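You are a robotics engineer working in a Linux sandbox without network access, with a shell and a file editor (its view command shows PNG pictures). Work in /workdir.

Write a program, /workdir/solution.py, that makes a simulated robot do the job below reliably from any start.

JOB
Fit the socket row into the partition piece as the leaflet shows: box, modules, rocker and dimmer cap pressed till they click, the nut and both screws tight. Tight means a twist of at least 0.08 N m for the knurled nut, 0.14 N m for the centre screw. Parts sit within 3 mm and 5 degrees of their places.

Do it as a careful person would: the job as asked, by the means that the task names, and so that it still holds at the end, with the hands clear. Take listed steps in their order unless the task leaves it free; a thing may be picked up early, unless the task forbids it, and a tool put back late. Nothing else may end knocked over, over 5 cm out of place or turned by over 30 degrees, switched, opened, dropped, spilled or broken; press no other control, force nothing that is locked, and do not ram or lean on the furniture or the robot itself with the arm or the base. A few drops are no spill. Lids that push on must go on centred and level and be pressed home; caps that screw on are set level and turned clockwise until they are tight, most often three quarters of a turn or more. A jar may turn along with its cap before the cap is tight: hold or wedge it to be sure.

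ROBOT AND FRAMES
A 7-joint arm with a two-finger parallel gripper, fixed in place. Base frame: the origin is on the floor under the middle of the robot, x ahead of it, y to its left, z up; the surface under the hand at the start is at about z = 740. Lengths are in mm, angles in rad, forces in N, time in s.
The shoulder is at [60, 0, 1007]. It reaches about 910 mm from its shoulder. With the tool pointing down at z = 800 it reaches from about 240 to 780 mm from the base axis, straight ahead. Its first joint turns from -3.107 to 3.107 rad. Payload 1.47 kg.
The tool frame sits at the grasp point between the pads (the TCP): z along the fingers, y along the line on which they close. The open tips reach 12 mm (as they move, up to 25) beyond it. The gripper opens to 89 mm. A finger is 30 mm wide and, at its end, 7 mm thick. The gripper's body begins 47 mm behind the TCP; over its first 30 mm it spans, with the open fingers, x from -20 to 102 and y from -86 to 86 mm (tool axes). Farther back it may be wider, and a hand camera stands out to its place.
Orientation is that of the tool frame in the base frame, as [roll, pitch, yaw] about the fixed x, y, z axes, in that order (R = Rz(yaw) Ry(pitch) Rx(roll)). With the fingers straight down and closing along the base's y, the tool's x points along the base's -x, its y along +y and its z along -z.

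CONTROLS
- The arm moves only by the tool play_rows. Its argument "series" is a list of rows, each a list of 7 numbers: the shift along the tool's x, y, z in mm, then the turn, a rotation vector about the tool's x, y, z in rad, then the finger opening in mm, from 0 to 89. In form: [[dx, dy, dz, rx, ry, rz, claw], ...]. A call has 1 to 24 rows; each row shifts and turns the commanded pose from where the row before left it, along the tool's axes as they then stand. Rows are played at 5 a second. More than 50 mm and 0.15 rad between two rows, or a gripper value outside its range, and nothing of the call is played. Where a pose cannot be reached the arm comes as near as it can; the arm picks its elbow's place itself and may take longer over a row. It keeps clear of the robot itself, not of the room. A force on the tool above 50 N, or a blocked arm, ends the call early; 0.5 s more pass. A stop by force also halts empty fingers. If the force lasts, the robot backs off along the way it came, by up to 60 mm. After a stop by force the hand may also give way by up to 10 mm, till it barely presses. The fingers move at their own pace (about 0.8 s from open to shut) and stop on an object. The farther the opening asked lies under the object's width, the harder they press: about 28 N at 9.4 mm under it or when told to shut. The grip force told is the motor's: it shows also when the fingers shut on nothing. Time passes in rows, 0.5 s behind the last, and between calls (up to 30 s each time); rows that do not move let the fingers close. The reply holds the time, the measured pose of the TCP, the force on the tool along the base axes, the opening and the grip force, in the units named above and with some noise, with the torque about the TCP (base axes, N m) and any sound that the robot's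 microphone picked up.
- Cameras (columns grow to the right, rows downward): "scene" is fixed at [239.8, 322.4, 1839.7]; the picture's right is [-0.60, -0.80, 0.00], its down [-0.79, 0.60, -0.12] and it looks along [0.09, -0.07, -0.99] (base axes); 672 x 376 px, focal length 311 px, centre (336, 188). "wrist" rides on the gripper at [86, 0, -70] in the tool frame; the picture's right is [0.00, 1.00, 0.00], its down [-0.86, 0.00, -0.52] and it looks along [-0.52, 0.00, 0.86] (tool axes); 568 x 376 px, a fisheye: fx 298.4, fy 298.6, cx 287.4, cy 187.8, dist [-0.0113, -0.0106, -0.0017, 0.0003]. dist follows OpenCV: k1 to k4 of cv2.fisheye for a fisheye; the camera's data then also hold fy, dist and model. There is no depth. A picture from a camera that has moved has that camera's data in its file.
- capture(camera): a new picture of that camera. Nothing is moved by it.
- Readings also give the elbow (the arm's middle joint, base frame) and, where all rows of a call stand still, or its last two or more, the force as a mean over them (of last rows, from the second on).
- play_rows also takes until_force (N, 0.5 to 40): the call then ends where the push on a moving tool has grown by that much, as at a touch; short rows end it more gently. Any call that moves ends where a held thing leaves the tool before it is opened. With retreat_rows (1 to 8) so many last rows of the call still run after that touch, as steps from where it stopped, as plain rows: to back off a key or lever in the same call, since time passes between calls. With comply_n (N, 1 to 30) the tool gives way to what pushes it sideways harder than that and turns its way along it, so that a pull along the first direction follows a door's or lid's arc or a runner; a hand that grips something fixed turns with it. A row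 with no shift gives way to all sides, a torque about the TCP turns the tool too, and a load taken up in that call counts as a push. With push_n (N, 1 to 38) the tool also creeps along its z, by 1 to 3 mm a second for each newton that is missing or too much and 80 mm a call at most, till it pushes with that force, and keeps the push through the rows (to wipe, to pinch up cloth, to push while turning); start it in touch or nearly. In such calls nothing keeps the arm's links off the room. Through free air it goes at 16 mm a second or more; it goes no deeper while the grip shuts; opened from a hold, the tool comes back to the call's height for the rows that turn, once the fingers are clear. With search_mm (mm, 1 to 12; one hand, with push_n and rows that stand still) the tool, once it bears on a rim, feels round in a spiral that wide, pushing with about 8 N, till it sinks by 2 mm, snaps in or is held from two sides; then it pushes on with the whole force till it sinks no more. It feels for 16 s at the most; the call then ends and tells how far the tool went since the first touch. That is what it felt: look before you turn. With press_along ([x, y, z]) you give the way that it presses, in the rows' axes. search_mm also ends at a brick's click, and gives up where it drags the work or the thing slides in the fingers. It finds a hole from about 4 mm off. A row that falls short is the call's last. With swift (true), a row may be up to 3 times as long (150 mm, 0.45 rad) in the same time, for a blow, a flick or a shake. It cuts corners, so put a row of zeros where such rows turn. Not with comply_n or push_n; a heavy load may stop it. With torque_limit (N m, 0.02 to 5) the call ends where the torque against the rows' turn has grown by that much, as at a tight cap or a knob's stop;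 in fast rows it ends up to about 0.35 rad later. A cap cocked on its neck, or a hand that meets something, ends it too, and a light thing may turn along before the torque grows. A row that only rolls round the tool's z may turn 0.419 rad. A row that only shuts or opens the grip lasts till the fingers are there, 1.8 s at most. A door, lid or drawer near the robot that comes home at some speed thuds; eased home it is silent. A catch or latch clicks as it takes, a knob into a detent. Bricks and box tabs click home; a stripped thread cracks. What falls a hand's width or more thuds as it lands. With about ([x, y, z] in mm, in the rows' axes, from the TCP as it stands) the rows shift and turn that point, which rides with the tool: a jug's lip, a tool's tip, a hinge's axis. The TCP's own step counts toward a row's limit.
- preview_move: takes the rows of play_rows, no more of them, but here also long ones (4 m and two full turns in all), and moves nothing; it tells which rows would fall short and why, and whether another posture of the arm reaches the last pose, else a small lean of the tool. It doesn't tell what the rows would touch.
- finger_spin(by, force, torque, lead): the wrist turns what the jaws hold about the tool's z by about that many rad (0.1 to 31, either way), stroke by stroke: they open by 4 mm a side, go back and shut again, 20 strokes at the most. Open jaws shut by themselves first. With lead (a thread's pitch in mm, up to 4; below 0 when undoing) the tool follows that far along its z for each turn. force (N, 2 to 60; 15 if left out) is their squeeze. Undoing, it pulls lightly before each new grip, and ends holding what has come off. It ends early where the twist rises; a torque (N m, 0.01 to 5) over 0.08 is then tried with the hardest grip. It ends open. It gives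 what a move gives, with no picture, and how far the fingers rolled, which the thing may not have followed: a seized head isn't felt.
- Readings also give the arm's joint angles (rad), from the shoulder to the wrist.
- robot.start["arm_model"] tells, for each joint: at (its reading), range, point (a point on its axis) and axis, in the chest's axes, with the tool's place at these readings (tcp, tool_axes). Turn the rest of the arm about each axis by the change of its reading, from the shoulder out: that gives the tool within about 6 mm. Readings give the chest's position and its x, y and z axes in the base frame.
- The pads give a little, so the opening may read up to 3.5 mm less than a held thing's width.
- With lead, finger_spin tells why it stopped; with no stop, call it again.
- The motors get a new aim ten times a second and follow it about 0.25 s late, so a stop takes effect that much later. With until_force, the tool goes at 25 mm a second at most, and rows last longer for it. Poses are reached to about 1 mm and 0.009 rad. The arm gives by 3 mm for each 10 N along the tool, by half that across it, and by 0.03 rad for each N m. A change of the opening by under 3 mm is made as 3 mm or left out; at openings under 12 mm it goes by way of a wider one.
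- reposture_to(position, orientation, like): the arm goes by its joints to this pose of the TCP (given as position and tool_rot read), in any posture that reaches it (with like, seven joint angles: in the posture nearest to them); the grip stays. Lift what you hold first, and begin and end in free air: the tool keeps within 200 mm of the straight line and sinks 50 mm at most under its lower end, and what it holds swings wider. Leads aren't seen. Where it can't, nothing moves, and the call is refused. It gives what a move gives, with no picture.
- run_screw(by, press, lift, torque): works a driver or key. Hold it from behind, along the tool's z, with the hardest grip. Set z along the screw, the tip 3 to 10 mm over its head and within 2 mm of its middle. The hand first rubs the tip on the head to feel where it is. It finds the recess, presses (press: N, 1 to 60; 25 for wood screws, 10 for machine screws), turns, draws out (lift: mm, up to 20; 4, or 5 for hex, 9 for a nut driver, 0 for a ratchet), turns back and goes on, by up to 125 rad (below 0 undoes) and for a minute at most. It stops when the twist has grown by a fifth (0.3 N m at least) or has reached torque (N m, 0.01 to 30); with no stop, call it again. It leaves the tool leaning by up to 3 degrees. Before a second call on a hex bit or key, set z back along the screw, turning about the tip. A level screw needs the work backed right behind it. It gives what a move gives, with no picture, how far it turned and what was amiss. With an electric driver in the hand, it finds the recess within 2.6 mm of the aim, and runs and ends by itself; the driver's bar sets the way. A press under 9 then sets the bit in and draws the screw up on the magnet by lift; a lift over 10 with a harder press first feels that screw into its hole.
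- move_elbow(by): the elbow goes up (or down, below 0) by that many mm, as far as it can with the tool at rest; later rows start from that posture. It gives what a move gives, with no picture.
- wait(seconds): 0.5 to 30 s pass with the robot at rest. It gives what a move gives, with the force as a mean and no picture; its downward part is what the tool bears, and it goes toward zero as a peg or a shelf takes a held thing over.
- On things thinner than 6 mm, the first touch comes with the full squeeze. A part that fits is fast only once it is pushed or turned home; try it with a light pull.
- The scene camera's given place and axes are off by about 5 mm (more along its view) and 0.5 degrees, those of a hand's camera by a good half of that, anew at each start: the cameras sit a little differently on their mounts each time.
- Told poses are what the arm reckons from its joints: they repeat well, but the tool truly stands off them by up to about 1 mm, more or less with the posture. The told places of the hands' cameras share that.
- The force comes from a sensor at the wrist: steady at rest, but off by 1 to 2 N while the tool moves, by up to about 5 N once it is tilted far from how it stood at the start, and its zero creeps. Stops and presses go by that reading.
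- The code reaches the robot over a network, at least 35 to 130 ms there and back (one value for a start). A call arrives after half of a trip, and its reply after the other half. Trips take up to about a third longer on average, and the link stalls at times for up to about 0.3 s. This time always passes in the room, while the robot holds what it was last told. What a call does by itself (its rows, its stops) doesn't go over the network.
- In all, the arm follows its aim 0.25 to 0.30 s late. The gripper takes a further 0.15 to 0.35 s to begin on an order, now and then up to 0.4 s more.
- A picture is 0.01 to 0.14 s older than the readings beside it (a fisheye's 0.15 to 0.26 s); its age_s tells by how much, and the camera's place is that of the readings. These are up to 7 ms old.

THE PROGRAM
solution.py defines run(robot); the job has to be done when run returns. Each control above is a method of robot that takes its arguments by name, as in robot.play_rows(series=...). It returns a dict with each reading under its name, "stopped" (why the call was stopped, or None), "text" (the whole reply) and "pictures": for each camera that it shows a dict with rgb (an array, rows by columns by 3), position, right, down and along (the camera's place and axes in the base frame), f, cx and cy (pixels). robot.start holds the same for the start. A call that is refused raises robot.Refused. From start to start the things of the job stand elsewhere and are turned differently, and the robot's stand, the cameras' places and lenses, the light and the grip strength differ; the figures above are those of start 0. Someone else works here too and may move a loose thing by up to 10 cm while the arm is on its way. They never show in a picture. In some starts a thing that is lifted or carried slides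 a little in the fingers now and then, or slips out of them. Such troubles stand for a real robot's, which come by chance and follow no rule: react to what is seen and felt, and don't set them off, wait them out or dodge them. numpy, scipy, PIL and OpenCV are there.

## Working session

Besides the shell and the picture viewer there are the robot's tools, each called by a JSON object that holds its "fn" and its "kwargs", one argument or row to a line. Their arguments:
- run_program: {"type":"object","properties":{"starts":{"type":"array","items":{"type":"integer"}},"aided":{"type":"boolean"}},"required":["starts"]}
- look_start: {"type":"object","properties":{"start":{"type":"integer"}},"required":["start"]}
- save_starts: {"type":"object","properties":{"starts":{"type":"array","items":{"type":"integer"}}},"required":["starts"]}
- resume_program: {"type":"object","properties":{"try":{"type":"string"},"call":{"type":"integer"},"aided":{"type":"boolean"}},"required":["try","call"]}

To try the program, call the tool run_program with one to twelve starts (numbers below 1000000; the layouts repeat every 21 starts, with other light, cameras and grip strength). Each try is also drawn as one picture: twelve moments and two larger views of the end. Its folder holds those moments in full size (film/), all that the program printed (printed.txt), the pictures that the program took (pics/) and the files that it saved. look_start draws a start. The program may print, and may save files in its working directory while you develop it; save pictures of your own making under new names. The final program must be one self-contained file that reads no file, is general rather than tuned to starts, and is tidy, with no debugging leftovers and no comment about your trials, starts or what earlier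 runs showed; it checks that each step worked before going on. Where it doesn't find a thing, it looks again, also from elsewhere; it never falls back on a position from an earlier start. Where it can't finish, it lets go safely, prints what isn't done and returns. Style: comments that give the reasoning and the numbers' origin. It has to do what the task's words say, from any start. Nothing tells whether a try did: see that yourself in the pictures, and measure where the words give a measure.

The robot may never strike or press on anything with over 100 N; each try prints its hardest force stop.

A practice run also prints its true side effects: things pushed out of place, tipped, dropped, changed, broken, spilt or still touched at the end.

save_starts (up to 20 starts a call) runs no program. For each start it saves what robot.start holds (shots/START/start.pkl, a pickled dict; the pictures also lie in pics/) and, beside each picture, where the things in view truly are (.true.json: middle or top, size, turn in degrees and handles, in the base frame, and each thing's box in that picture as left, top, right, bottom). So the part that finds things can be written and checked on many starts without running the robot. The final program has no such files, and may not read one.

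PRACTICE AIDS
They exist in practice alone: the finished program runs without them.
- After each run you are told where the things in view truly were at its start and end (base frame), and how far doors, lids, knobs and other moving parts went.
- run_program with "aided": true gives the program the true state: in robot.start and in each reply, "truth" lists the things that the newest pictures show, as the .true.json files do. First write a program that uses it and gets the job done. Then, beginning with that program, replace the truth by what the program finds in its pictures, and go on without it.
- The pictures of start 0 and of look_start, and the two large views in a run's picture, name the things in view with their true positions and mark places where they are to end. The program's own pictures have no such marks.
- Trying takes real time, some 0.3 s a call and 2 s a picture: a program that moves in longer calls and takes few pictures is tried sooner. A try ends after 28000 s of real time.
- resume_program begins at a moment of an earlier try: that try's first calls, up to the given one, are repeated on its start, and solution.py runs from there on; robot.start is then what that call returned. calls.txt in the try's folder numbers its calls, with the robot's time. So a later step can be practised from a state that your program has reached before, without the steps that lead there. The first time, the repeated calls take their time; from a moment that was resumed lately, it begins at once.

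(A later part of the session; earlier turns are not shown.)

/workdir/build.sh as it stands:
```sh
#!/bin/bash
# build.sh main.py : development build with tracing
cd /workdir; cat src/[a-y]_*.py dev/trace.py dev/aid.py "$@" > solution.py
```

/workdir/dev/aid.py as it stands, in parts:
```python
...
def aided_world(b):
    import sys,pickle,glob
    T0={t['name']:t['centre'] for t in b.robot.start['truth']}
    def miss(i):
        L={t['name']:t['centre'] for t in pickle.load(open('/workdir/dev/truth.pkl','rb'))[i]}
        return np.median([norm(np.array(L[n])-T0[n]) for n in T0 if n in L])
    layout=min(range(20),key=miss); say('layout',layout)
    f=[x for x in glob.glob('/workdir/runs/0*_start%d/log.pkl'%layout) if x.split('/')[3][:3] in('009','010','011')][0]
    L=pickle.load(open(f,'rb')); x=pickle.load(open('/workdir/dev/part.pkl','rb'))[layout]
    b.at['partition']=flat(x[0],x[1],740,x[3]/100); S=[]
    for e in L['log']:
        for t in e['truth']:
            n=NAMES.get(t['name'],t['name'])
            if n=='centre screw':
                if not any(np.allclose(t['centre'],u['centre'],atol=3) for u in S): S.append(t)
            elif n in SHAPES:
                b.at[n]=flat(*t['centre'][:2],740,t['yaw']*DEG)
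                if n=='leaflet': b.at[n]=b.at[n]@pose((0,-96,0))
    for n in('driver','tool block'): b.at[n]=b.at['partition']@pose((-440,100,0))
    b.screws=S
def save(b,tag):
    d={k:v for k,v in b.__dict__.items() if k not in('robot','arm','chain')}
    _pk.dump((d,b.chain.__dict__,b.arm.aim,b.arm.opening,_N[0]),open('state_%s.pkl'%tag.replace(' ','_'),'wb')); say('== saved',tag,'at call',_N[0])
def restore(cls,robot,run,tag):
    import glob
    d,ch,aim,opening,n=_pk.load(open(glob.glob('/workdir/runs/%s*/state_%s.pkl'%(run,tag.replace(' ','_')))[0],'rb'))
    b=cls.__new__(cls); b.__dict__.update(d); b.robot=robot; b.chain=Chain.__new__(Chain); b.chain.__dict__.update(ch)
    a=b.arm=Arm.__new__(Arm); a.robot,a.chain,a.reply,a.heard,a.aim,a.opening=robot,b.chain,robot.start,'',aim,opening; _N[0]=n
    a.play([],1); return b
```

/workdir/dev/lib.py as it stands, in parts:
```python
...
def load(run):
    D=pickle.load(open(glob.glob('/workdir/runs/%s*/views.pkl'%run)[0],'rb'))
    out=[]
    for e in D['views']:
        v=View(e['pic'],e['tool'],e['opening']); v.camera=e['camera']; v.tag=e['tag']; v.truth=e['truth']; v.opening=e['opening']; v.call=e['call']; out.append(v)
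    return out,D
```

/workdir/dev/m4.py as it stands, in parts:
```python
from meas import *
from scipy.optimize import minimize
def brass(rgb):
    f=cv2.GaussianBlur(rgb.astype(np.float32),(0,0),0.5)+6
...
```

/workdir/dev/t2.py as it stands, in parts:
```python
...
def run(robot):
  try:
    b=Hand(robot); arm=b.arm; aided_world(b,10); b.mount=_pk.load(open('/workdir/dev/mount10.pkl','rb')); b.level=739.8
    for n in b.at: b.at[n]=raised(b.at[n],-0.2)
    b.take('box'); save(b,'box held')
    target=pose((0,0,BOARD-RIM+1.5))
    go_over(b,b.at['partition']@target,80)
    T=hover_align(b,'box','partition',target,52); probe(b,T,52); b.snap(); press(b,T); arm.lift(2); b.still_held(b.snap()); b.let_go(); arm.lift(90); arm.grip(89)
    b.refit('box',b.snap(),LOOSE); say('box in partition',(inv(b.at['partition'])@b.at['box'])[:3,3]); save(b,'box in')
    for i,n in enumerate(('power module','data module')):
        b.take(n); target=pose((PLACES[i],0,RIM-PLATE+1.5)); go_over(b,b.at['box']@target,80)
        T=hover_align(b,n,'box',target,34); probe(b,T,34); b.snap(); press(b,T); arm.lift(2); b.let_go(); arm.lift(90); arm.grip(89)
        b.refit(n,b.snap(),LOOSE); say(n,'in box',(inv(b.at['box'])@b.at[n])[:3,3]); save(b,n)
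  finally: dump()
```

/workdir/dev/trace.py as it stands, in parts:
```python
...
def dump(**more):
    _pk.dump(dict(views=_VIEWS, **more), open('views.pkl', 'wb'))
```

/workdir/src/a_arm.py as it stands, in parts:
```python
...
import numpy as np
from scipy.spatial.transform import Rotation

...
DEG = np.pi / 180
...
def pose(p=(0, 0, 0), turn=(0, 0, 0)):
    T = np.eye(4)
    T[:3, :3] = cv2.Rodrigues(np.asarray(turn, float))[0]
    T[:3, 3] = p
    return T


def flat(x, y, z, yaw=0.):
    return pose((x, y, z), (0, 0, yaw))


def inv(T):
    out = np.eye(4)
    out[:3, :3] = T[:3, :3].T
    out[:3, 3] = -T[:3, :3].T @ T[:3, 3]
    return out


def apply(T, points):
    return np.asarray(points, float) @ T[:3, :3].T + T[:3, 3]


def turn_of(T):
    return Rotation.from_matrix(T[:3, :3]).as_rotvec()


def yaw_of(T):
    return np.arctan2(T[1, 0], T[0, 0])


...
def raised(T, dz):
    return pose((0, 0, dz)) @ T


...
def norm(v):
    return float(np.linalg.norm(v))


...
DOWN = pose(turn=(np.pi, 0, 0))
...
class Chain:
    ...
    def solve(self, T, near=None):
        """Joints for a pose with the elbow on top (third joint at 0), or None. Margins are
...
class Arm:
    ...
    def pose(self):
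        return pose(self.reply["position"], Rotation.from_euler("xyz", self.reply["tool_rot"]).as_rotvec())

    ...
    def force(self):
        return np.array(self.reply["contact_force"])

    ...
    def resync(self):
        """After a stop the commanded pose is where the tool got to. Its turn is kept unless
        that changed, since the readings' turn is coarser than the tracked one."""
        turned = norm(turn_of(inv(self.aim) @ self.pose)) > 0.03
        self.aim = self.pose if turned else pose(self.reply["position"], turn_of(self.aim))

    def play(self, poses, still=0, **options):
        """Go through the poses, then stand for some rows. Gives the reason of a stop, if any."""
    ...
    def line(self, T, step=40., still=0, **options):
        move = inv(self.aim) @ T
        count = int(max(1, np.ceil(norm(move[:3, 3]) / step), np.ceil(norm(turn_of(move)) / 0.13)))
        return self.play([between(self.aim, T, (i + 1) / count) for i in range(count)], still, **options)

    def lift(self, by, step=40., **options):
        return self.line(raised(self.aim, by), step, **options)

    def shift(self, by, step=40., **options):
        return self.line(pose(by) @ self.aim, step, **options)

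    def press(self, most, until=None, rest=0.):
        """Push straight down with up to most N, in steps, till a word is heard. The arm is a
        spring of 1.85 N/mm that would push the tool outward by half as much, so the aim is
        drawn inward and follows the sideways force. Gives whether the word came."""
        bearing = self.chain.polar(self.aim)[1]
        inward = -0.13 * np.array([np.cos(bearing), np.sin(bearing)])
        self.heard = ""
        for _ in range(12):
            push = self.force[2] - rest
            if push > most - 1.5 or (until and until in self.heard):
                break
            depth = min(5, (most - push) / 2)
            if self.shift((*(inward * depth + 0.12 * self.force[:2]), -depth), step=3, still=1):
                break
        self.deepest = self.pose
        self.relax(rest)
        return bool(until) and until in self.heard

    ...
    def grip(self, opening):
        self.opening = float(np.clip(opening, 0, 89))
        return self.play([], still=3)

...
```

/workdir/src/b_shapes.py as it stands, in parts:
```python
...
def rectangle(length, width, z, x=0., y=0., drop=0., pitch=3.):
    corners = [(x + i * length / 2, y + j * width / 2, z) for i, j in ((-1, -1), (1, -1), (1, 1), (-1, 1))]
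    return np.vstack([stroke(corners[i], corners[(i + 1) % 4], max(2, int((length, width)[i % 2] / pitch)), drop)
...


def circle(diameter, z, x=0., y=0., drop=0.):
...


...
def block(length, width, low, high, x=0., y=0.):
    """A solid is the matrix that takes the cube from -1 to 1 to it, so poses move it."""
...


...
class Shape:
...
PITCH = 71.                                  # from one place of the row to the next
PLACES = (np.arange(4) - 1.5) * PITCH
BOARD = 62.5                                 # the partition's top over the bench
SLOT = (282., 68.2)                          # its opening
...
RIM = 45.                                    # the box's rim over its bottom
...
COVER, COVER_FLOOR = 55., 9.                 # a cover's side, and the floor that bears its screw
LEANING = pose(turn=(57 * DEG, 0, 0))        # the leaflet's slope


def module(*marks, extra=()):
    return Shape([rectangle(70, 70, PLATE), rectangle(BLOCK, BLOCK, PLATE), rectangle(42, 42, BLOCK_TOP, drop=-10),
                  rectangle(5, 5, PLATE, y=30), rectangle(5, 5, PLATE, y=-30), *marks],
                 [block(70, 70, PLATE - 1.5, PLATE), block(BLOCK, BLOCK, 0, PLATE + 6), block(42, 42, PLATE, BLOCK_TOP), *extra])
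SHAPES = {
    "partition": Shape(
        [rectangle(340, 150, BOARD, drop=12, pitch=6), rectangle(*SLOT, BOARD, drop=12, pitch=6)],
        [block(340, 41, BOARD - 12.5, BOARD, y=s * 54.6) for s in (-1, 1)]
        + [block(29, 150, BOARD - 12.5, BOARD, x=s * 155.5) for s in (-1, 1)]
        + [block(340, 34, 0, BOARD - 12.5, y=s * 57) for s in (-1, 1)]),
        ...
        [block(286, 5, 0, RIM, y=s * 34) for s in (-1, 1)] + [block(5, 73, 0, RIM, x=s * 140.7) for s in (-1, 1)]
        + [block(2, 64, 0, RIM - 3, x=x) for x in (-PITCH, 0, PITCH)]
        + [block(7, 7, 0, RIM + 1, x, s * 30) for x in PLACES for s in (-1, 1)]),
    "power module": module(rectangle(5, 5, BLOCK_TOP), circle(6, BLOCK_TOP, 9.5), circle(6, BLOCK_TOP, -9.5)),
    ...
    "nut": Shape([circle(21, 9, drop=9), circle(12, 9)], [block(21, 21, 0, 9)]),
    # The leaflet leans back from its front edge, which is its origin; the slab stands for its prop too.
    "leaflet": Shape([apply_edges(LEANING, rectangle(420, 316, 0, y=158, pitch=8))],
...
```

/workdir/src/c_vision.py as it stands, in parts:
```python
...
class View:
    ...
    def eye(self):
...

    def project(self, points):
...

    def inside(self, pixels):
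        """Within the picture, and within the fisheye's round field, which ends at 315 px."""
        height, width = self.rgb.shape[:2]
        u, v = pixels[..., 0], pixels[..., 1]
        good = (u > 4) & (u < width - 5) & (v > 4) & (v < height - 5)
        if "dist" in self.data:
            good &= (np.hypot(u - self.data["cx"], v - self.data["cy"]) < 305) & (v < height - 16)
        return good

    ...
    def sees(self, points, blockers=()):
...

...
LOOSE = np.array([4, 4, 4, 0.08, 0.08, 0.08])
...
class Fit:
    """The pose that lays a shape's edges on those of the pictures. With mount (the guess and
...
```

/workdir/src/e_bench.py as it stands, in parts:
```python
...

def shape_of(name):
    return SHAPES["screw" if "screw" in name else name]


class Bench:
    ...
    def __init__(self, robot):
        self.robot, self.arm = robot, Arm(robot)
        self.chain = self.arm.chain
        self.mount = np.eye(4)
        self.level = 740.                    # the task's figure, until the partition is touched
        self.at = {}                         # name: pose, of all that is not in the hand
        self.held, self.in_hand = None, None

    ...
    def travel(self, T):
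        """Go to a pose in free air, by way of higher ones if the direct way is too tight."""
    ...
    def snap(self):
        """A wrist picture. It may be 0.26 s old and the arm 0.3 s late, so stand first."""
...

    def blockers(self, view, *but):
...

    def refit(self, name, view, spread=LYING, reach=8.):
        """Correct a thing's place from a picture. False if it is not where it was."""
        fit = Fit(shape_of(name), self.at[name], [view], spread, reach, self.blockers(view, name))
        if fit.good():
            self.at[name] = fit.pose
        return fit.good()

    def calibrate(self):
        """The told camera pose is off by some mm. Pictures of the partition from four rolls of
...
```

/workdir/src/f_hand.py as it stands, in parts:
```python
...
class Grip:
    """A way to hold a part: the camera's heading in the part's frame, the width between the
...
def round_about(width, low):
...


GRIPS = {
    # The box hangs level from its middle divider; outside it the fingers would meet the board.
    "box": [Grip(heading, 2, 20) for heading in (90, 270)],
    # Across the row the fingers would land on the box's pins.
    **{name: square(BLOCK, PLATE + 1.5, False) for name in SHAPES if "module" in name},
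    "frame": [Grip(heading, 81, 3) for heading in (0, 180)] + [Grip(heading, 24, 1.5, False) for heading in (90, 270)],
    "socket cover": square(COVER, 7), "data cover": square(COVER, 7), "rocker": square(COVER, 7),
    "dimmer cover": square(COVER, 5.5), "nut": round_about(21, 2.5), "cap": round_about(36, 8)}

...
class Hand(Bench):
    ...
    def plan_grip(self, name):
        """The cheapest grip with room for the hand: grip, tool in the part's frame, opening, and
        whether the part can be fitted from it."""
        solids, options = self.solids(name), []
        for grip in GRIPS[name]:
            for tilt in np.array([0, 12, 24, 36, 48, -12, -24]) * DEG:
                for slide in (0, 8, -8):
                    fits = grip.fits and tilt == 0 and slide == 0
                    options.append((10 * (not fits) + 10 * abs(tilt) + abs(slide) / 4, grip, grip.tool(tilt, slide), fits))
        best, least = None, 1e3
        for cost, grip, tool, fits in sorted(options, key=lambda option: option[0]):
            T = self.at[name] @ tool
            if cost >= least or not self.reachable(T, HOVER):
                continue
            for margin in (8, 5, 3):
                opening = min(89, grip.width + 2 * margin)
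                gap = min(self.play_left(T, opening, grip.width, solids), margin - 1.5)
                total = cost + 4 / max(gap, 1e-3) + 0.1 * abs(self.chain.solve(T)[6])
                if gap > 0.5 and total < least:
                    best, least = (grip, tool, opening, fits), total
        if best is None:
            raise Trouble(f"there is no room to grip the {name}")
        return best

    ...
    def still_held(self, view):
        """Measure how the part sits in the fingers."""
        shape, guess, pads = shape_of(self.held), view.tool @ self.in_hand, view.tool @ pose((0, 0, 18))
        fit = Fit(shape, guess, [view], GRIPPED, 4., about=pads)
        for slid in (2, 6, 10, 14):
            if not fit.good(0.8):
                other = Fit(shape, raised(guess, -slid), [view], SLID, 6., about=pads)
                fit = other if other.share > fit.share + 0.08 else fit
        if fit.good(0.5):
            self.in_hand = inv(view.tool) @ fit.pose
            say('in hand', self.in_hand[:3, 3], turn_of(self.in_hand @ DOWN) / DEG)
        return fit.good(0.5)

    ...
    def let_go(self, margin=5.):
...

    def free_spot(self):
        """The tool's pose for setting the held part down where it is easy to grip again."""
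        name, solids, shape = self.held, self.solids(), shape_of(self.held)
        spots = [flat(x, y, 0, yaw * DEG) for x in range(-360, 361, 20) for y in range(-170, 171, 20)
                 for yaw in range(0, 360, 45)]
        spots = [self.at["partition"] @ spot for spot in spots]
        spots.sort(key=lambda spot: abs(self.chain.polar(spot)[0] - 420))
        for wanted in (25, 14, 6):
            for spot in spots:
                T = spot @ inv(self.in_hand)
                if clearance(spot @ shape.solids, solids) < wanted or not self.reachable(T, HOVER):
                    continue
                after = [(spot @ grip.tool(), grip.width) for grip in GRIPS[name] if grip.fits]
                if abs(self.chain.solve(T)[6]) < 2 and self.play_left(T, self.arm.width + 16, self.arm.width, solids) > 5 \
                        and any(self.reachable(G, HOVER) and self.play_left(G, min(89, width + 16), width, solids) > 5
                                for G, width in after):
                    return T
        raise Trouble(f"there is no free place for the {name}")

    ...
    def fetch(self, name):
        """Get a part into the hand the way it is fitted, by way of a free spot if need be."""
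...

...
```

View /workdir/v/a.png

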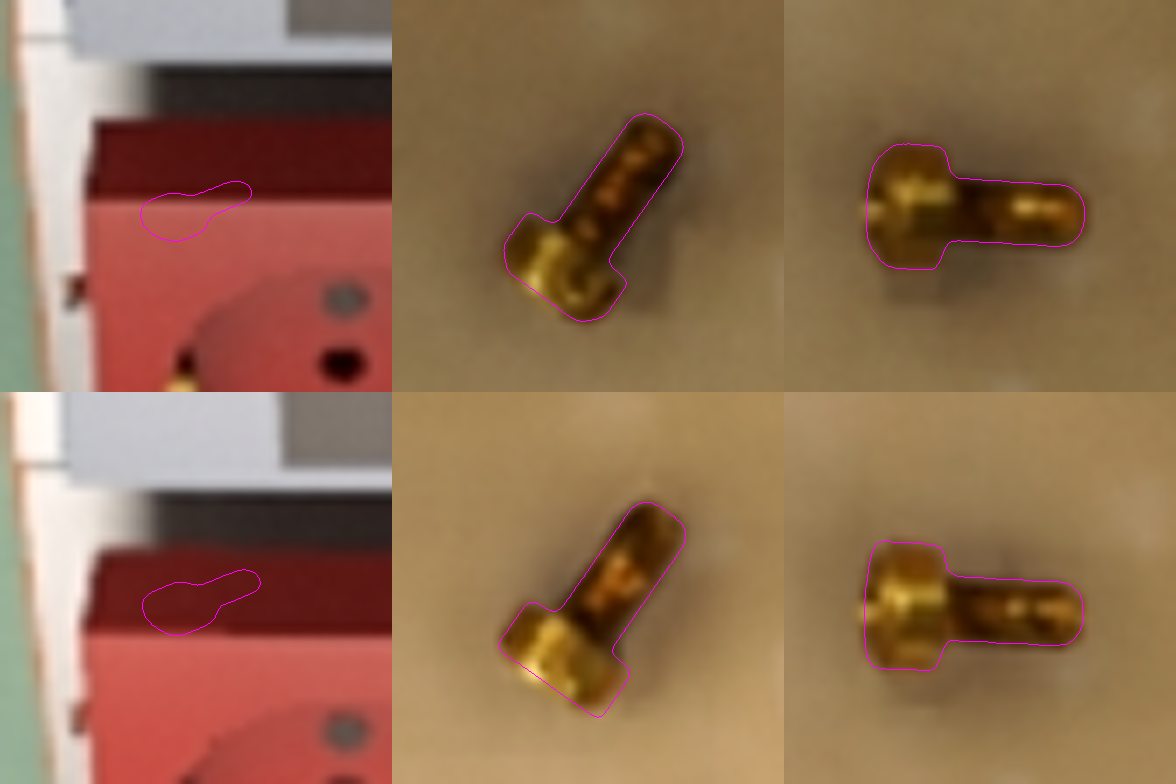

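```bash
cd /workdir; python - <<'E'
import re
p='src/b_shapes.py'; s=open(p).read()
s=s.replace('''        [rectangle(340, 150, BOARD, drop=12, pitch=6), rectangle(*SLOT, BOARD, drop=12, pitch=6)],
''','''        [rectangle(340, 150, BOARD, drop=12, pitch=6), rectangle(*SLOT, BOARD, drop=12, pitch=6)]
        + [circle(7.3, BOARD, x, y) for x in (-150, 0, 150) for y in (-60, 60)],
''')
s=s.replace('''        + [block(2, 64, 0, RIM - 3, x=x) for x in (-PITCH, 0, PITCH)]
''','''        + [block(280, 66, 0, 2)] + [block(2, 64, 0, RIM - 3, x=x) for x in (-PITCH, 0, PITCH)]
''')
s=s.replace('''LEANING = pose(turn=(57 * DEG, 0, 0))        # the leaflet's slope
''','''LEANING = pose(turn=(57 * DEG, 0, 0))        # the leaflet's slope
HEAD, SHANK, SCREW = 9., 10.5, 15.           # a screw: width of the head, length under it and in all
# A screw's frame is that of one lying on head and tip, with the head over the origin and the
# tip toward -x. This is where its tip then is, with z up its axis.
SCREW_TIP = pose((0, 0, 4.8), (0, 76.5 * DEG, 0)) @ pose((0, 0, -12.5))
''')
s=s.replace('''    # The leaflet leans back''','''    "screw": Shape([circle(HEAD, 0)], [SCREW_TIP @ block(4.5, 4.5, 0, SHANK), SCREW_TIP @ block(HEAD, HEAD, SHANK, SCREW)]),
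    # The leaflet leans back''')
open(p,'w').write(s)
p='src/f_hand.py'; s=open(p).read()
s=s.replace('''"cap": round_about(36, 8)}''','''"cap": round_about(36, 8),
    # The head goes in the pads' corner, so that the shank stands clear of the fingers' side.
    "screw": [Grip(0, HEAD, 1, x=11.5), Grip(180, HEAD, 1, False), Grip(0, HEAD, 1, False)]}''')
s=s.replace("for grip in GRIPS[name]:","for grip in GRIPS[kind_of(name)]:").replace("for grip in GRIPS[name] if","for grip in GRIPS[kind_of(name)] if")
s=s.replace('''        shape, guess, pads = shape_of''','''        if kind_of(self.held) == "screw":
            return True
        shape, guess, pads = shape_of''')
open(p,'w').write(s)
p='src/e_bench.py'; s=open(p).read()
s=s.replace('''def shape_of(name):
    return SHAPES["screw" if "screw" in name else name]
''','''def kind_of(name):
    return "screw" if "screw" in name else name


def shape_of(name):
    return SHAPES[kind_of(name)]
''')
s=s.replace('''        fit = Fit(shape_of(name), self.at[name], [view], spread, reach, self.blockers(view, name))
''','''        if kind_of(name) == "screw":
            fit = ScrewFit(self.at[name], view)
        else:
            fit = Fit(shape_of(name), self.at[name], [view], spread, reach, self.blockers(view, name))
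''')
open(p,'w').write(s)
p='src/a_arm.py'; s=open(p).read()
s=s.replace("from scipy.spatial","from scipy.optimize import minimize\nfrom scipy.spatial")
s=s.replace('''            if self.shift((*(inward * depth + 0.12 * self.force[:2]), -depth), step=3, still=1):''','''            if self.shift((*(inward * depth * (push > 3) + 0.12 * self.force[:2]), -depth), step=3, still=1):''')
open(p,'w').write(s)
p='dev/aid.py'; s=open(p).read()
s=s.replace("    b.screws=S\n","    for i,t in enumerate(S): b.at['screw %d'%(i+1)]=flat(*t['centre'][:2],740,t['yaw']*DEG+np.pi)@pose((4.5,0,0))\n")
open(p,'w').write(s)
E
cat > src/d_screw.py <<'E'


def brassness(rgb):
    """Brass gives back far less blue than the wood does, in light and shade alike."""
    return np.log((rgb[..., 0] + rgb[..., 1] + 12) / (2 * np.maximum(rgb[..., 2], 0) + 12))


class ScrewFit:
    """A screw is too small and shiny for edges, so its outline is laid over its colour."""

    PARTS = [apply(SCREW_TIP, np.vstack([circle(width, z)[:, :3] for width, z in rings]))
             for rings in (((3.2, 0), (4.5, 0.8), (4.5, SHANK)), ((HEAD, SHANK), (HEAD, 14), (6.3, SCREW)))]

    def __init__(self, guess, view):
        self.view, self.pose, self.share = view, guess, 0.
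        middle = apply(guess, (-4, 0, 3))
        if not view.sees(middle[None])[0]:
            return
        self.scale = view.data["f"] / norm(middle - view.eye)
        self.half = int(14 * self.scale) + 3
        self.centre = np.round(view.project(middle))
        window = brassness(cv2.getRectSubPix(view.rgb, (2 * self.half + 1,) * 2, tuple(self.centre)))
        window = np.maximum(window - np.median(window), 0)
        self.contrast = np.sort(window.ravel())[-int(35 * self.scale ** 2):].mean()
        self.seen = np.clip(window / (0.6 * self.contrast + 1e-3), 0, 1)
        # The search starts on the colour's centre of mass, in every heading.
        weight = self.seen ** 3 + 1e-9
        pixel = np.array([(weight * index).sum() for index in np.indices(weight.shape)[::-1]]) / weight.sum()
        middle = view.ground(self.centre + pixel - self.half, middle[2])

        def place(x):
            return flat(middle[0] + x[0], middle[1] + x[1], guess[2, 3], x[2] / 8) @ pose((3, 0, 0))

        def mismatch(x):
            return -self.overlap(place(x))

        starts = [np.array([0, 0, 8 * yaw * DEG]) for yaw in range(0, 360, 15)]
        start = min(starts, key=mismatch)
        found = [minimize(mismatch, x, method="Nelder-Mead",
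                          options=dict(initial_simplex=np.vstack([x, x + np.eye(3)]), xatol=0.03, fatol=1e-3))
                 for x in (start, start + (0, 0, 8 * np.pi))]
        best = min(found, key=lambda result: result.fun)
        self.pose, self.share = place(best.x), -best.fun
        say('   screw fit', self.pose[:3, 3], yaw_of(self.pose) / DEG, [round(-r.fun, 3) for r in found], self.contrast)

    def overlap(self, T):
        size = 2 * self.half + 1
        canvas = np.zeros((4 * size, 4 * size), np.uint8)
        for part in self.PARTS:
            corners = (self.view.project(apply(T, part)) - self.centre + self.half + 0.375) * 64
            cv2.fillConvexPoly(canvas, cv2.convexHull(corners.astype(np.int32)), 255, shift=4)
        drawn = cv2.GaussianBlur(cv2.resize(canvas, (size, size), interpolation=cv2.INTER_AREA) / 255, (0, 0), 0.8)
        return 2 * (drawn * self.seen).sum() / ((drawn ** 2).sum() + (self.seen ** 2).sum() + 1e-6)

    def good(self):
        return self.share > 0.75 and self.contrast > 0.2
E
python - <<'E'
p='/workdir/src/c_vision.py'; s=open(p).read()
s=s.replace('''    def inside(self, pixels):''','''    def ground(self, pixels, height):
        """The points at that height which these pixels show."""
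        data = self.data
        xy = (np.asarray(pixels, float) - (data["cx"], data["cy"])) / (data["f"], data.get("fy", data["f"]))
        radius = np.linalg.norm(xy, axis=-1, keepdims=True) + 1e-9
        angle = radius if "dist" in data else np.arctan(radius)
        for _ in range(5 * ("dist" in data)):
            angle = radius / np.polyval([*data["dist"][::-1], 1], angle ** 2)
        ray = np.concatenate([xy / radius * np.sin(angle), np.cos(angle)], -1) @ self.camera[:3, :3].T
        return self.eye + ray * (height - self.eye[2]) / np.minimum(ray[..., 2:], -1e-3)

    def inside(self, pixels):''')
open(p,'w').write(s)
E
cat > dev/h2.py <<'E'
NUDGES=[(0,0),(1.3,0),(-1.3,0),(0,1.3),(0,-1.3),(1.3,1.3),(-1.3,-1.3),(1.3,-1.3),(-1.3,1.3)]
def line_up(b,target,rise):
    arm=b.arm; P=b.at['partition']
    opts=[P@g@inv(b.in_hand) for g in (target,target@flat(0,0,0,np.pi))]
    qs=[b.chain.solve(T) for T in opts]
    if np.argmin([9 if q is None else abs(q[6]) for q in qs]): b.in_hand=b.in_hand@flat(0,0,0,np.pi)
    b.travel(raised(P@target@inv(b.in_hand),rise))
    v=b.snap(); b.still_held(v)
    fit=Fit(SHAPES['partition'],P,[v],np.array([1,1,.05,.001,.001,.005]),4.,b.blockers(v,'partition'))
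    say('partition local',(inv(P)@fit.pose)[:3,3],turn_of(inv(P)@fit.pose)/DEG,fit.share)
    return (fit.pose if fit.good() else P)@target@inv(b.in_hand)
def put(b,n,target,entry,inside,most=47,word='snap',rise=None):
    arm=b.arm; b.fetch(n); T=line_up(b,target,rise or entry+45); rest=arm.force[2]
    for d in NUDGES:
        G=pose(b.at['partition'][:3,:3]@(*d,0))@T
        arm.line(raised(G,entry+4),until_force=8)
        arm.line(raised(G,-3),step=2,until_force=5); h=arm.pose[2,3]-T[2,3]; say('stop at',h,d,arm.reply['moment'],arm.force, (inv(b.at['partition'])@arm.pose@b.in_hand)[:3,3])
        if h<inside: break
        arm.lift(3)
    ok=arm.press(most,word,rest); say('pressed',ok,arm.deepest[2,3]-T[2,3],arm.pose[2,3]-T[2,3], (inv(b.at['partition'])@arm.pose@b.in_hand)[:3,3])
    b.let_go(); arm.lift(90); arm.grip(89)
    v=b.snap(); b.refit(n,v,LOOSE); R=inv(b.at['partition'])@b.at[n]; say(n,'in partition',R[:3,3],turn_of(R)/DEG)
    b.at[n]=b.at['partition']@target; save(b,n)
def look_at(b,P,dist,heading,tilt):
    R=flat(0,0,0,heading)@pose(turn=(0,-tilt,0))@DOWN
    T=R@pose(-np.array([86,0,-70.])-dist*np.array([-.52,0,.86])); T[:3,3]+=P; return T
E
cat > dev/t3.py <<'E'
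def run(robot):
  try:
    b=Hand(robot); arm=b.arm; aided_world(b); b.calibrate()
    put(b,'box',pose((0,0,18)),47,15)
    for i,n in enumerate(('power module','data module','switch module','dimmer module')): put(b,n,pose((PLACES[i],0,38)),30,3.5)
    put(b,'frame',pose((0,0,63)),40,2,most=6)
    for i,n in enumerate(('socket cover','data cover')): put(b,n,pose((PLACES[i],0,70)),10,2,most=6)
  finally: dump()
E
./build.sh dev/h2.py dev/t3.py; cd dev; python -c "
from meas import *
say=print
import lib; lib.say=print
Vs,D=load('021_start31')
for v in Vs[-4:-2]: ScrewFit(flat(511,-360,739.8,2),v)
"
```

```text
   screw fit [ 514.06 -355.43  739.8 ] 43.12026268333882 [np.float64(0.977), np.float64(0.779)] 1.2904968
   screw fit [ 513.87 -355.63  739.8 ] 43.647921246945124 [np.float64(0.985), np.float64(0.795)] 1.331346
```

{"fn": "run_program", "kwargs": {
  "starts": [31,52,73],
  "aided": true
}}

```text
start 31: the program ran to its end; ended at 482 s after 316 calls; force stops 0; side effects: none; picture: runs/022_start31/film.png
truly, at the start (base frame, mm): four-way frame middle [453.0, 127.0, 746.0], turned -2.0 degrees; socket cover middle [322.0, 221.0, 747.0], turned 102.0 degrees; data cover middle [551.0, 238.0, 747.0], turned -102.0 degrees; dimmer cover middle [418.0, 247.0, 744.0], turned -87.0 degrees; cavity box middle [355.0, -136.0, 765.0], turned -87.0 degrees; power module middle [395.0, -350.0, 759.0], turned 32.0 degrees; data module middle [317.0, -460.0, 759.0], turned -98.0 degrees; switch module middle [425.0, -489.0, 759.0], turned -104.0 degrees; dimmer module middle [662.0, -453.0, 770.0], turned -43.0 degrees; switch rocker middle [666.0, 162.0, 747.0], turned 110.0 degrees; knurled nut middle [509.0, -477.0, 744.0], turned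 117.0 degrees; dimmer cap middle [617.0, -158.0, 751.0], turned 140.0 degrees; centre screw middle [272.0, -234.0, 744.0], turned 106.0 degrees; centre screw middle [511.0, -360.0, 744.0], turned -137.0 degrees; socket row leaflet middle [785.0, -146.0, 873.0], turned -95.0 degrees
truly, at the end (base frame, mm): four-way frame middle [495.0, -110.0, 809.0], turned 90.0 degrees; socket cover middle [495.0, -3.0, 818.0], turned 90.0 degrees; data cover middle [496.0, -72.0, 822.0], turned -90.0 degrees; dimmer cover middle [418.0, 247.0, 744.0], turned -87.0 degrees; switch module middle [495.0, -145.0, 797.0], turned -90.0 degrees; dimmer module middle [495.0, -216.0, 808.0], turned -90.0 degrees; switch rocker middle [666.0, 162.0, 747.0], turned 110.0 degrees; knurled nut middle [509.0, -477.0, 744.0], turned 117.0 degrees; dimmer cap middle [617.0, -158.0, 751.0], turned 140.0 degrees; centre screw middle [272.0, -234.0, 744.0], turned 106.0 degrees; socket row leaflet middle [785.0, -146.0, 873.0], turned -95.0 degrees; electric cross screwdriver middle [595.0, 329.0, 899.0], turned 0.0 degrees; electric cross screwdriver shaft middle [595.0, 330.0, 795.0], turned to -0.0 degrees (shut 0.0, open 360.0); cross screwdriver middle [393.0, 312.0, 755.0], turned 1.0 degrees; tool block middle [595.0, 330.0, 775.0], turned 0.0 degrees
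truly, parts that move: way bar (green end pushed in: it drives in; red: o slides from -5 (shut) to 5 (open) mm: 5 at the start, 5 to 5 on the way, 5 at the end; electric cross screwdriver shaft turns from 0 (shut) to 360 (open) degrees: -0 at the start, -0 to -0 on the way, -0 at the end

start 52: the program ran to its end; ended at 442 s after 292 calls; force stops 0; side effects: none; picture: runs/022_start52/film.png
truly, at the start (base frame, mm): four-way frame middle [453.0, 127.0, 746.0], turned -2.0 degrees; socket cover middle [322.0, 221.0, 747.0], turned 102.0 degrees; data cover middle [551.0, 238.0, 747.0], turned -102.0 degrees; dimmer cover middle [418.0, 247.0, 744.0], turned -87.0 degrees; cavity box middle [355.0, -136.0, 765.0], turned -87.0 degrees; power module middle [395.0, -350.0, 759.0], turned 32.0 degrees; data module middle [317.0, -460.0, 759.0], turned -98.0 degrees; switch module middle [425.0, -489.0, 759.0], turned -104.0 degrees; dimmer module middle [662.0, -453.0, 770.0], turned -43.0 degrees; switch rocker middle [666.0, 162.0, 747.0], turned 110.0 degrees; knurled nut middle [509.0, -477.0, 744.0], turned 117.0 degrees; dimmer cap middle [617.0, -158.0, 751.0], turned 140.0 degrees; centre screw middle [272.0, -234.0, 744.0], turned 106.0 degrees; centre screw middle [511.0, -360.0, 744.0], turned -137.0 degrees; socket row leaflet middle [785.0, -146.0, 873.0], turned -95.0 degrees; electric cross screwdriver middle [595.0, 329.0, 899.0], turned 0.0 degrees
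truly, at the end (base frame, mm): four-way frame middle [495.0, -110.0, 809.0], turned -90.0 degrees; socket cover middle [495.0, -4.0, 817.0], turned 90.0 degrees; data cover middle [495.0, -75.0, 817.0], turned -90.0 degrees; dimmer cover middle [418.0, 247.0, 744.0], turned -87.0 degrees; switch module middle [495.0, -146.0, 797.0], turned -90.0 degrees; dimmer module middle [495.0, -217.0, 808.0], turned -90.0 degrees; switch rocker middle [666.0, 162.0, 747.0], turned 110.0 degrees; knurled nut middle [509.0, -477.0, 744.0], turned 117.0 degrees; dimmer cap middle [617.0, -158.0, 751.0], turned 140.0 degrees; centre screw middle [272.0, -234.0, 744.0], turned 106.0 degrees; socket row leaflet middle [785.0, -146.0, 873.0], turned -95.0 degrees; electric cross screwdriver middle [595.0, 329.0, 899.0], turned 0.0 degrees; way bar (green end pushed in: it drives in; red: o middle [595.0, 324.0, 848.0], slid to 5.0 (shut -5.0, open 5.0); electric cross screwdriver shaft middle [595.0, 330.0, 795.0], turned to -0.0 degrees (shut 0.0, open 360.0); cross screwdriver middle [393.0, 312.0, 755.0], turned 1.0 degrees; tool block middle [595.0, 330.0, 775.0], turned 0.0 degrees
truly, parts that move: electric cross screwdriver shaft turns from 0 (shut) to 360 (open) degrees: -0 at the start, -0 to -0 on the way, -0 at the end; way bar (green end pushed in: it drives in; red: o slides from -5 (shut) to 5 (open) mm: 5 at the start, 5 to 5 on the way, 5 at the end

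start 73: the program crashed; ended at 142 s after 94 calls; force stops 0; side effects: none; picture: runs/022_start73/film.png
truly, at the start (base frame, mm): four-way frame middle [453.0, 127.0, 746.0], turned -2.0 degrees; socket cover middle [322.0, 221.0, 747.0], turned 102.0 degrees; data cover middle [551.0, 238.0, 747.0], turned -102.0 degrees; dimmer cover middle [418.0, 247.0, 744.0], turned -87.0 degrees; cavity box middle [355.0, -136.0, 765.0], turned -87.0 degrees; power module middle [395.0, -350.0, 759.0], turned 32.0 degrees; data module middle [317.0, -460.0, 759.0], turned -98.0 degrees; switch module middle [425.0, -489.0, 759.0], turned -104.0 degrees; dimmer module middle [662.0, -453.0, 770.0], turned -43.0 degrees; switch rocker middle [666.0, 162.0, 747.0], turned 110.0 degrees; knurled nut middle [509.0, -477.0, 744.0], turned 117.0 degrees; dimmer cap middle [617.0, -158.0, 751.0], turned 140.0 degrees; centre screw middle [272.0, -234.0, 744.0], turned 106.0 degrees
truly, at the end (base frame, mm): four-way frame middle [453.0, 127.0, 746.0], turned -2.0 degrees; socket cover middle [322.0, 221.0, 747.0], turned 102.0 degrees; data cover middle [551.0, 238.0, 747.0], turned -102.0 degrees; dimmer cover middle [418.0, 247.0, 744.0], turned -87.0 degrees; cavity box middle [495.0, -110.0, 783.0], turned -90.0 degrees; power module middle [495.0, -3.0, 797.0], turned 90.0 degrees; data module middle [325.0, -398.0, 759.0], turned -98.0 degrees; switch module middle [425.0, -489.0, 759.0], turned -104.0 degrees; dimmer module middle [662.0, -453.0, 770.0], turned -43.0 degrees; switch rocker middle [666.0, 162.0, 747.0], turned 110.0 degrees; knurled nut middle [509.0, -477.0, 744.0], turned 117.0 degrees; dimmer cap middle [617.0, -158.0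, 751.0], turned 140.0 degrees; centre screw middle [272.0, -234.0, 744.0], turned 106.0 degrees; centre screw middle [511.0, -360.0, 744.0], turned -137.0 degrees
truly, parts that move: way bar (green end pushed in: it drives in; red: o slides from -5 (shut) to 5 (open) mm: 5 at the start, 5 to 5 on the way, 5 at the end
Traceback (most recent call last):
  File "solution.py", line 973, in run
    for i,n in enumerate(('power module','data module','switch module','dimmer module')): put(b,n,pose((PLACES[i],0,38)),30,3.5)
                                                                                          ~~~^^^^^^^^^^^^^^^^^^^^^^^^^^^^^^^^^^^
  File "solution.py", line 955, in put
    arm=b.arm; b.fetch(n); T=line_up(b,target,rise or entry+45); rest=arm.force[2]
               ~~~~~~~^^^
  File "solution.py", line 870, in fetch
    if self.take(name):
       ~~~~~~~~~^^^^^^
  File "solution.py", line 793, in take
    self.find_again(name)
    ~~~~~~~~~~~~~~~^^^^^^
  File "solution.py", line 876, in find_again
    raise Trouble(f"the {name} is not found")
<run_path>.Trouble: the data module is not found
```

```bash
cd /workdir; for s in 31 52; do echo "=== $s"; grep -E '^(stop at|pressed|.* in partition|partition local|== saved|in hand)|left the tool' runs/022_start$s/trace.txt | cut -c1-150 | tail -42; done
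```

```text
=== 31
stop at 0.288150367256776 (0, 0) [0.0, -0.05, 0.0] [-0.6  0.2  0.5] [106.47   0.87  38.28]
pressed True -1.0118496327431785 -0.9118496327431558 [106.48   0.78  37.08]
dimmer module in partition [107.4    1.91  39.2 ] [ 0.96 -0.56 -0.18]
== saved dimmer module at call 179
in hand [-0.46 -0.91 25.98] [ 0.14  0.28 90.09]
in hand [ 0.33 -0.97 18.65] [  0.41  -0.08 179.95]
in hand [ 0.22  0.57 18.52] [-0.01  0.17 -0.05]
partition local [-0.1  0.6  0. ] [0.   0.   0.01] 0.8620689655172413
stop at 3.079096546660253 (0, 0) [0.0, 0.0, 0.05] [-0.6  0.3 -0.2] [-0.49  0.27 66.08]
stop at 3.47909654666023 (1.3, 0) [-0.06, 0.04, 0.02] [-0.8  1.1  0.4] [ 0.71  0.47 66.48]
stop at 3.079096546660253 (-1.3, 0) [-0.03, -0.01, 0.03] [-0.7  0.  -0.7] [-0.49  0.07 66.08]
stop at 6.379096546660321 (0, 1.3) [0.02, 0.01, 0.02] [-0.9  0.2 -0.1] [-0.3   2.37 69.38]
stop at -0.12090345333967889 (0, -1.3) [-0.07, 0.05, -0.01] [ 0.5  0.4 -0.4] [-0.08 -0.13 62.88]
pressed False -0.22090345333970163 0.2790965466602984 [-0.32 -0.63 63.28]
frame in partition [-0.27 -0.27 62.04] [ 0.05  0.13 -0.15]
== saved frame at call 232
in hand [ 0.03 -0.73 28.87] [  0.07  -0.09 -89.95]
in hand [-0.09 -0.82 29.01] [-0.09 -0.05 90.17]
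partition local [ 0.02 -0.06  0.03] [-0.05 -0.04 -0.11] 0.920863309352518
stop at 5.022872960676295 (0, 0) [-0.06, -0.05, -0.01] [-0.3  0.5  0.8] [-106.29    1.05   74.98]
stop at 5.322872960676364 (1.3, 0) [-0.05, 0.03, -0.01] [0.  0.4 1. ] [-105.39   -0.1    75.28]
stop at 5.122872960676318 (-1.3, 0) [0.0, 0.01, -0.01] [0.2 0.  0.8] [-107.95    0.19   75.09]
stop at 4.922872960676386 (0, 1.3) [-0.06, -0.1, 0.0] [-0.3  0.3  0.8] [-106.4     1.9    74.88]
stop at 0.3228729606763636 (0, -1.3) [-0.04, 0.0, -0.01] [0.  0.3 0.7] [-106.55   -0.99   70.29]
pressed False 0.3228729606763636 0.3228729606763636 [-106.55   -0.89   70.29]
socket cover in partition [-106.92   -0.58   69.81] [0.79 0.04 0.04]
== saved socket cover at call 267
in hand [-0.39  0.86 28.86] [ 0.05 -0.18  0.18]
in hand [ 0.13  0.5  28.86] [ 0.09 -0.15  0.26]
partition local [ 0.21 -0.33 -0.01] [-0.    0.01 -0.01] 1.0
stop at 4.744860876511666 (0, 0) [-0.05, -0.02, -0.02] [-0.1  0.2  0.4] [-35.65   0.04  74.74]
stop at 4.9448608765117115 (1.3, 0) [-0.02, 0.02, -0.01] [0.2 0.  0.8] [-33.45   0.05  74.94]
stop at 4.9448608765117115 (-1.3, 0) [0.01, -0.03, -0.02] [0.  0.  0.5] [-36.95  -0.46  74.94]
stop at 4.4448608765117115 (0, 1.3) [-0.02, -0.02, -0.02] [0.  0.  0.6] [-35.46   1.35  74.44]
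stop at 5.044860876511734 (0, -1.3) [0.03, -0.03, -0.01] [-0.3 -0.3  0.5] [-34.9   -2.3   75.04]
stop at 4.9448608765117115 (1.3, 1.3) [0.01, -0.03, -0.02] [-0.1 -0.2  0.4] [-34.35   1.65  74.94]
stop at 4.844860876511689 (-1.3, -1.3) [0.03, 0.02, -0.01] [ 0.1 -0.2  0.7] [-36.49  -1.56  74.84]
stop at 4.744860876511666 (1.3, -1.3) [0.04, 0.03, -0.01] [ 0.3 -0.1  0.7] [-33.89  -1.35  74.74]
stop at 4.744860876511666 (-1.3, 1.3) [-0.04, -0.06, -0.01] [-0.5  0.2  0.4] [-36.6    0.84  74.74]
pressed False 4.744860876511666 5.544860876511734 [-36.74   0.74  75.54]
data cover in partition [-38.74   1.11  72.6 ] [ 0.63  1.46 -0.09]
== saved data cover at call 316
=== 52
stop at 0.869367033904723 (0, 0) [-0.05, 0.01, -0.01] [-0.4  0.5  0.9] [35.98  0.24 38.87]
pressed True -0.4306329660952315 -0.4306329660952315 [35.73 -0.05 37.57]
switch module in partition [35.58 -0.43 37.26] [-0.54 -0.34  0.14]
== saved switch module at call 135
in hand [-9.52 -0.13 54.68] [  0.02 -11.58  -0.1 ]
in hand [-0.64 -0.92 52.83] [ 0.18  0.17 89.96]
in hand [-0.22 -0.9  52.56] [ 0.29  0.23 89.9 ]
partition local [-0.06  0.37 -0.01] [ 0.01 -0.02 -0.02] 0.8791946308724832
stop at 0.9104818042378611 (0, 0) [-0.04, 0.02, -0.01] [0.  0.2 0.9] [106.26   0.18  38.94]
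pressed True -0.7895181957620707 -0.7895181957620707 [106.32   0.14  37.23]
dimmer module in partition [106.95   1.32  39.92] [ 1.17  0.26 -0.06]
== saved dimmer module at call 179
in hand [-0.4  -0.61 25.96] [ 0.03  0.18 90.13]
in hand [-0.39  0.29 18.75] [ 0.01 -0.06 -0.18]
in hand [-0.27  0.47 18.89] [ 0.02 -0.05 -0.17]
partition local [ 0.44 -0.   -0.  ] [-0.   -0.01 -0.07] 0.8
stop at 0.8069533126863462 (0, 0) [-0.01, 0.06, -0.03] [ 0.3 -0.1  0.6] [ 0.26  0.32 63.81]
pressed False 0.8069533126863462 1.406953312686369 [ 0.06  0.22 64.41]
frame in partition [ 0.08  0.25 64.05] [-0.04 -0.8  -0.11]
== saved frame at call 220
in hand [-0.74 -0.75 28.53] [  0.07  -0.05 -90.25]
in hand [-1.   -0.88 27.91] [-0.18 -0.17 89.76]
partition local [-0.18  0.3   0.04] [-0.05 -0.05 -0.09] 0.9424460431654677
stop at 4.829793709606747 (0, 0) [0.01, 0.05, -0.01] [ 0.5 -0.1  0.4] [-106.76    1.47   74.78]
stop at 4.829793709606747 (1.3, 0) [-0.03, 0.02, 0.0] [0.1 0.2 0.5] [-105.44   -0.17   74.79]
stop at 4.92979370960677 (-1.3, 0) [0.0, -0.01, 0.0] [-0.1  0.   0.4] [-107.96    0.64   74.89]
stop at 4.829793709606747 (0, 1.3) [-0.04, 0.0, 0.01] [0.2 0.1 0.4] [-106.86    2.47   74.78]
stop at 5.129793709606702 (0, -1.3) [-0.02, 0.06, 0.0] [0.6 0.  0.7] [-106.76   -1.23   75.08]
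stop at 5.129793709606702 (1.3, 1.3) [-0.06, 0.04, -0.02] [0.1 0.3 0.9] [-105.26    2.14   75.08]
stop at 5.229793709606724 (-1.3, -1.3) [0.0, 0.07, 0.01] [ 0.5 -0.1  0.4] [-108.16   -0.55   75.18]
stop at 5.129793709606702 (1.3, -1.3) [-0.01, 0.04, 0.0] [0.4 0.  0.5] [-105.46   -1.03   75.08]
stop at 5.029793709606793 (-1.3, 1.3) [-0.03, 0.07, 0.0] [0.2 0.  0.5] [-108.16    2.05   74.98]
pressed False 5.029793709606793 5.029793709606793 [-108.36    0.15   74.98]
socket cover in partition [-106.22    0.48   69.93] [ 0.31 -0.03 -0.23]
== saved socket cover at call 269
in hand [-1.06  0.55 28.96] [ 0.02 -0.1  -0.13]
in hand [-0.65  0.69 28.59] [ 0.01 -0.2  -0.17]
partition local [-0.1  -0.25  0.  ] [-0.   -0.01 -0.02] 1.0
stop at -0.4909034124534628 (0, 0) [-0.05, 0.07, -0.01] [0.2 0.4 0.6] [-36.03   0.07  69.51]
pressed False -0.5909034124534855 -0.5909034124534855 [-35.8    0.07  69.41]
data cover in partition [-36.77   0.6   67.21] [-0.48  1.05  0.17]
== saved data cover at call 292
```

```bash
cd /workdir; cat > dev/t4.py <<'E'
def run(robot):
  try:
    b=restore(Hand,robot,'022_start31','socket cover'); arm=b.arm
    n='data cover'; target=pose((PLACES[1],0,70))
    b.fetch(n); T=line_up(b,target,55); rest=arm.force[2]
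    for d in [(1.5,0),(0,-1.5),(2,2),(-2,1),(-1,-1),(0,0)]:
        G=pose(b.at['partition'][:3,:3]@(*d,0))@T
        arm.line(raised(G,10),until_force=8)
        arm.line(raised(G,-3),step=2,until_force=5); say('stop at',d,(inv(b.at['partition'])@arm.pose@b.in_hand)[:3,3])
        arm.play([],2,push_n=8,search_mm=4); say('searched',(inv(b.at['partition'])@arm.pose@b.in_hand)[:3,3],arm.force)
        arm.resync(); arm.play([],2); say('after resync',(inv(b.at['partition'])@arm.pose@b.in_hand)[:3,3],arm.force)
        if d!=(0,0): arm.lift(12,step=4)
    b.let_go(); arm.lift(90); arm.grip(89)
    v=b.snap(); b.refit(n,v,LOOSE); R=inv(b.at['partition'])@b.at[n]; say(n,'in partition',R[:3,3],turn_of(R)/DEG)
    b.at[n]=b.at['partition']@target; save(b,n)
  finally: dump()
E
./build.sh dev/h2.py dev/t4.py
```

```text
(no output)
```

{"fn": "resume_program", "kwargs": {
  "try": "022_start31",
  "call": 267,
  "aided": true
}}

```text
start 31: the program ran to its end; ended at 542 s after 49 calls; force stops 0; side effects: none; picture: runs/023_start31/film.png
truly, at the start (base frame, mm): four-way frame middle [453.0, 127.0, 746.0], turned -2.0 degrees; socket cover middle [322.0, 221.0, 747.0], turned 102.0 degrees; data cover middle [551.0, 238.0, 747.0], turned -102.0 degrees; dimmer cover middle [418.0, 247.0, 744.0], turned -87.0 degrees; cavity box middle [355.0, -136.0, 765.0], turned -87.0 degrees; power module middle [395.0, -350.0, 759.0], turned 32.0 degrees; data module middle [317.0, -460.0, 759.0], turned -98.0 degrees; switch module middle [425.0, -489.0, 759.0], turned -104.0 degrees; dimmer module middle [662.0, -453.0, 770.0], turned -43.0 degrees; switch rocker middle [666.0, 162.0, 747.0], turned 110.0 degrees; knurled nut middle [509.0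, -477.0, 744.0], turned 117.0 degrees; dimmer cap middle [617.0, -158.0, 751.0], turned 140.0 degrees; centre screw middle [272.0, -234.0, 744.0], turned 106.0 degrees; centre screw middle [511.0, -360.0, 744.0], turned -137.0 degrees; socket row leaflet middle [785.0, -146.0, 873.0], turned -95.0 degrees
truly, at the end (base frame, mm): four-way frame middle [495.0, -110.0, 809.0], turned 90.0 degrees; socket cover middle [495.0, -4.0, 817.0], turned 90.0 degrees; data cover middle [495.0, -74.0, 817.0], turned -89.0 degrees; dimmer cover middle [418.0, 247.0, 744.0], turned -87.0 degrees; switch module middle [495.0, -145.0, 797.0], turned -90.0 degrees; dimmer module middle [495.0, -216.0, 808.0], turned -90.0 degrees; switch rocker middle [666.0, 162.0, 747.0], turned 110.0 degrees; knurled nut middle [509.0, -477.0, 744.0], turned 117.0 degrees; dimmer cap middle [617.0, -158.0, 751.0], turned 140.0 degrees; centre screw middle [272.0, -234.0, 744.0], turned 106.0 degrees; socket row leaflet middle [785.0, -146.0, 873.0], turned -95.0 degrees; electric cross screwdriver middle [595.0, 329.0, 899.0], turned 0.0 degrees; electric cross screwdriver shaft middle [595.0, 330.0, 795.0], turned to -0.0 degrees (shut 0.0, open 360.0); cross screwdriver middle [393.0, 312.0, 755.0], turned 1.0 degrees; tool block middle [595.0, 330.0, 775.0], turned 0.0 degrees
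truly, parts that move: way bar (green end pushed in: it drives in; red: o slides from -5 (shut) to 5 (open) mm: 5 at the start, 5 to 5 on the way, 5 at the end; electric cross screwdriver shaft turns from 0 (shut) to 360 (open) degrees: -0 at the start, -0 to -0 on the way, -0 at the end
```

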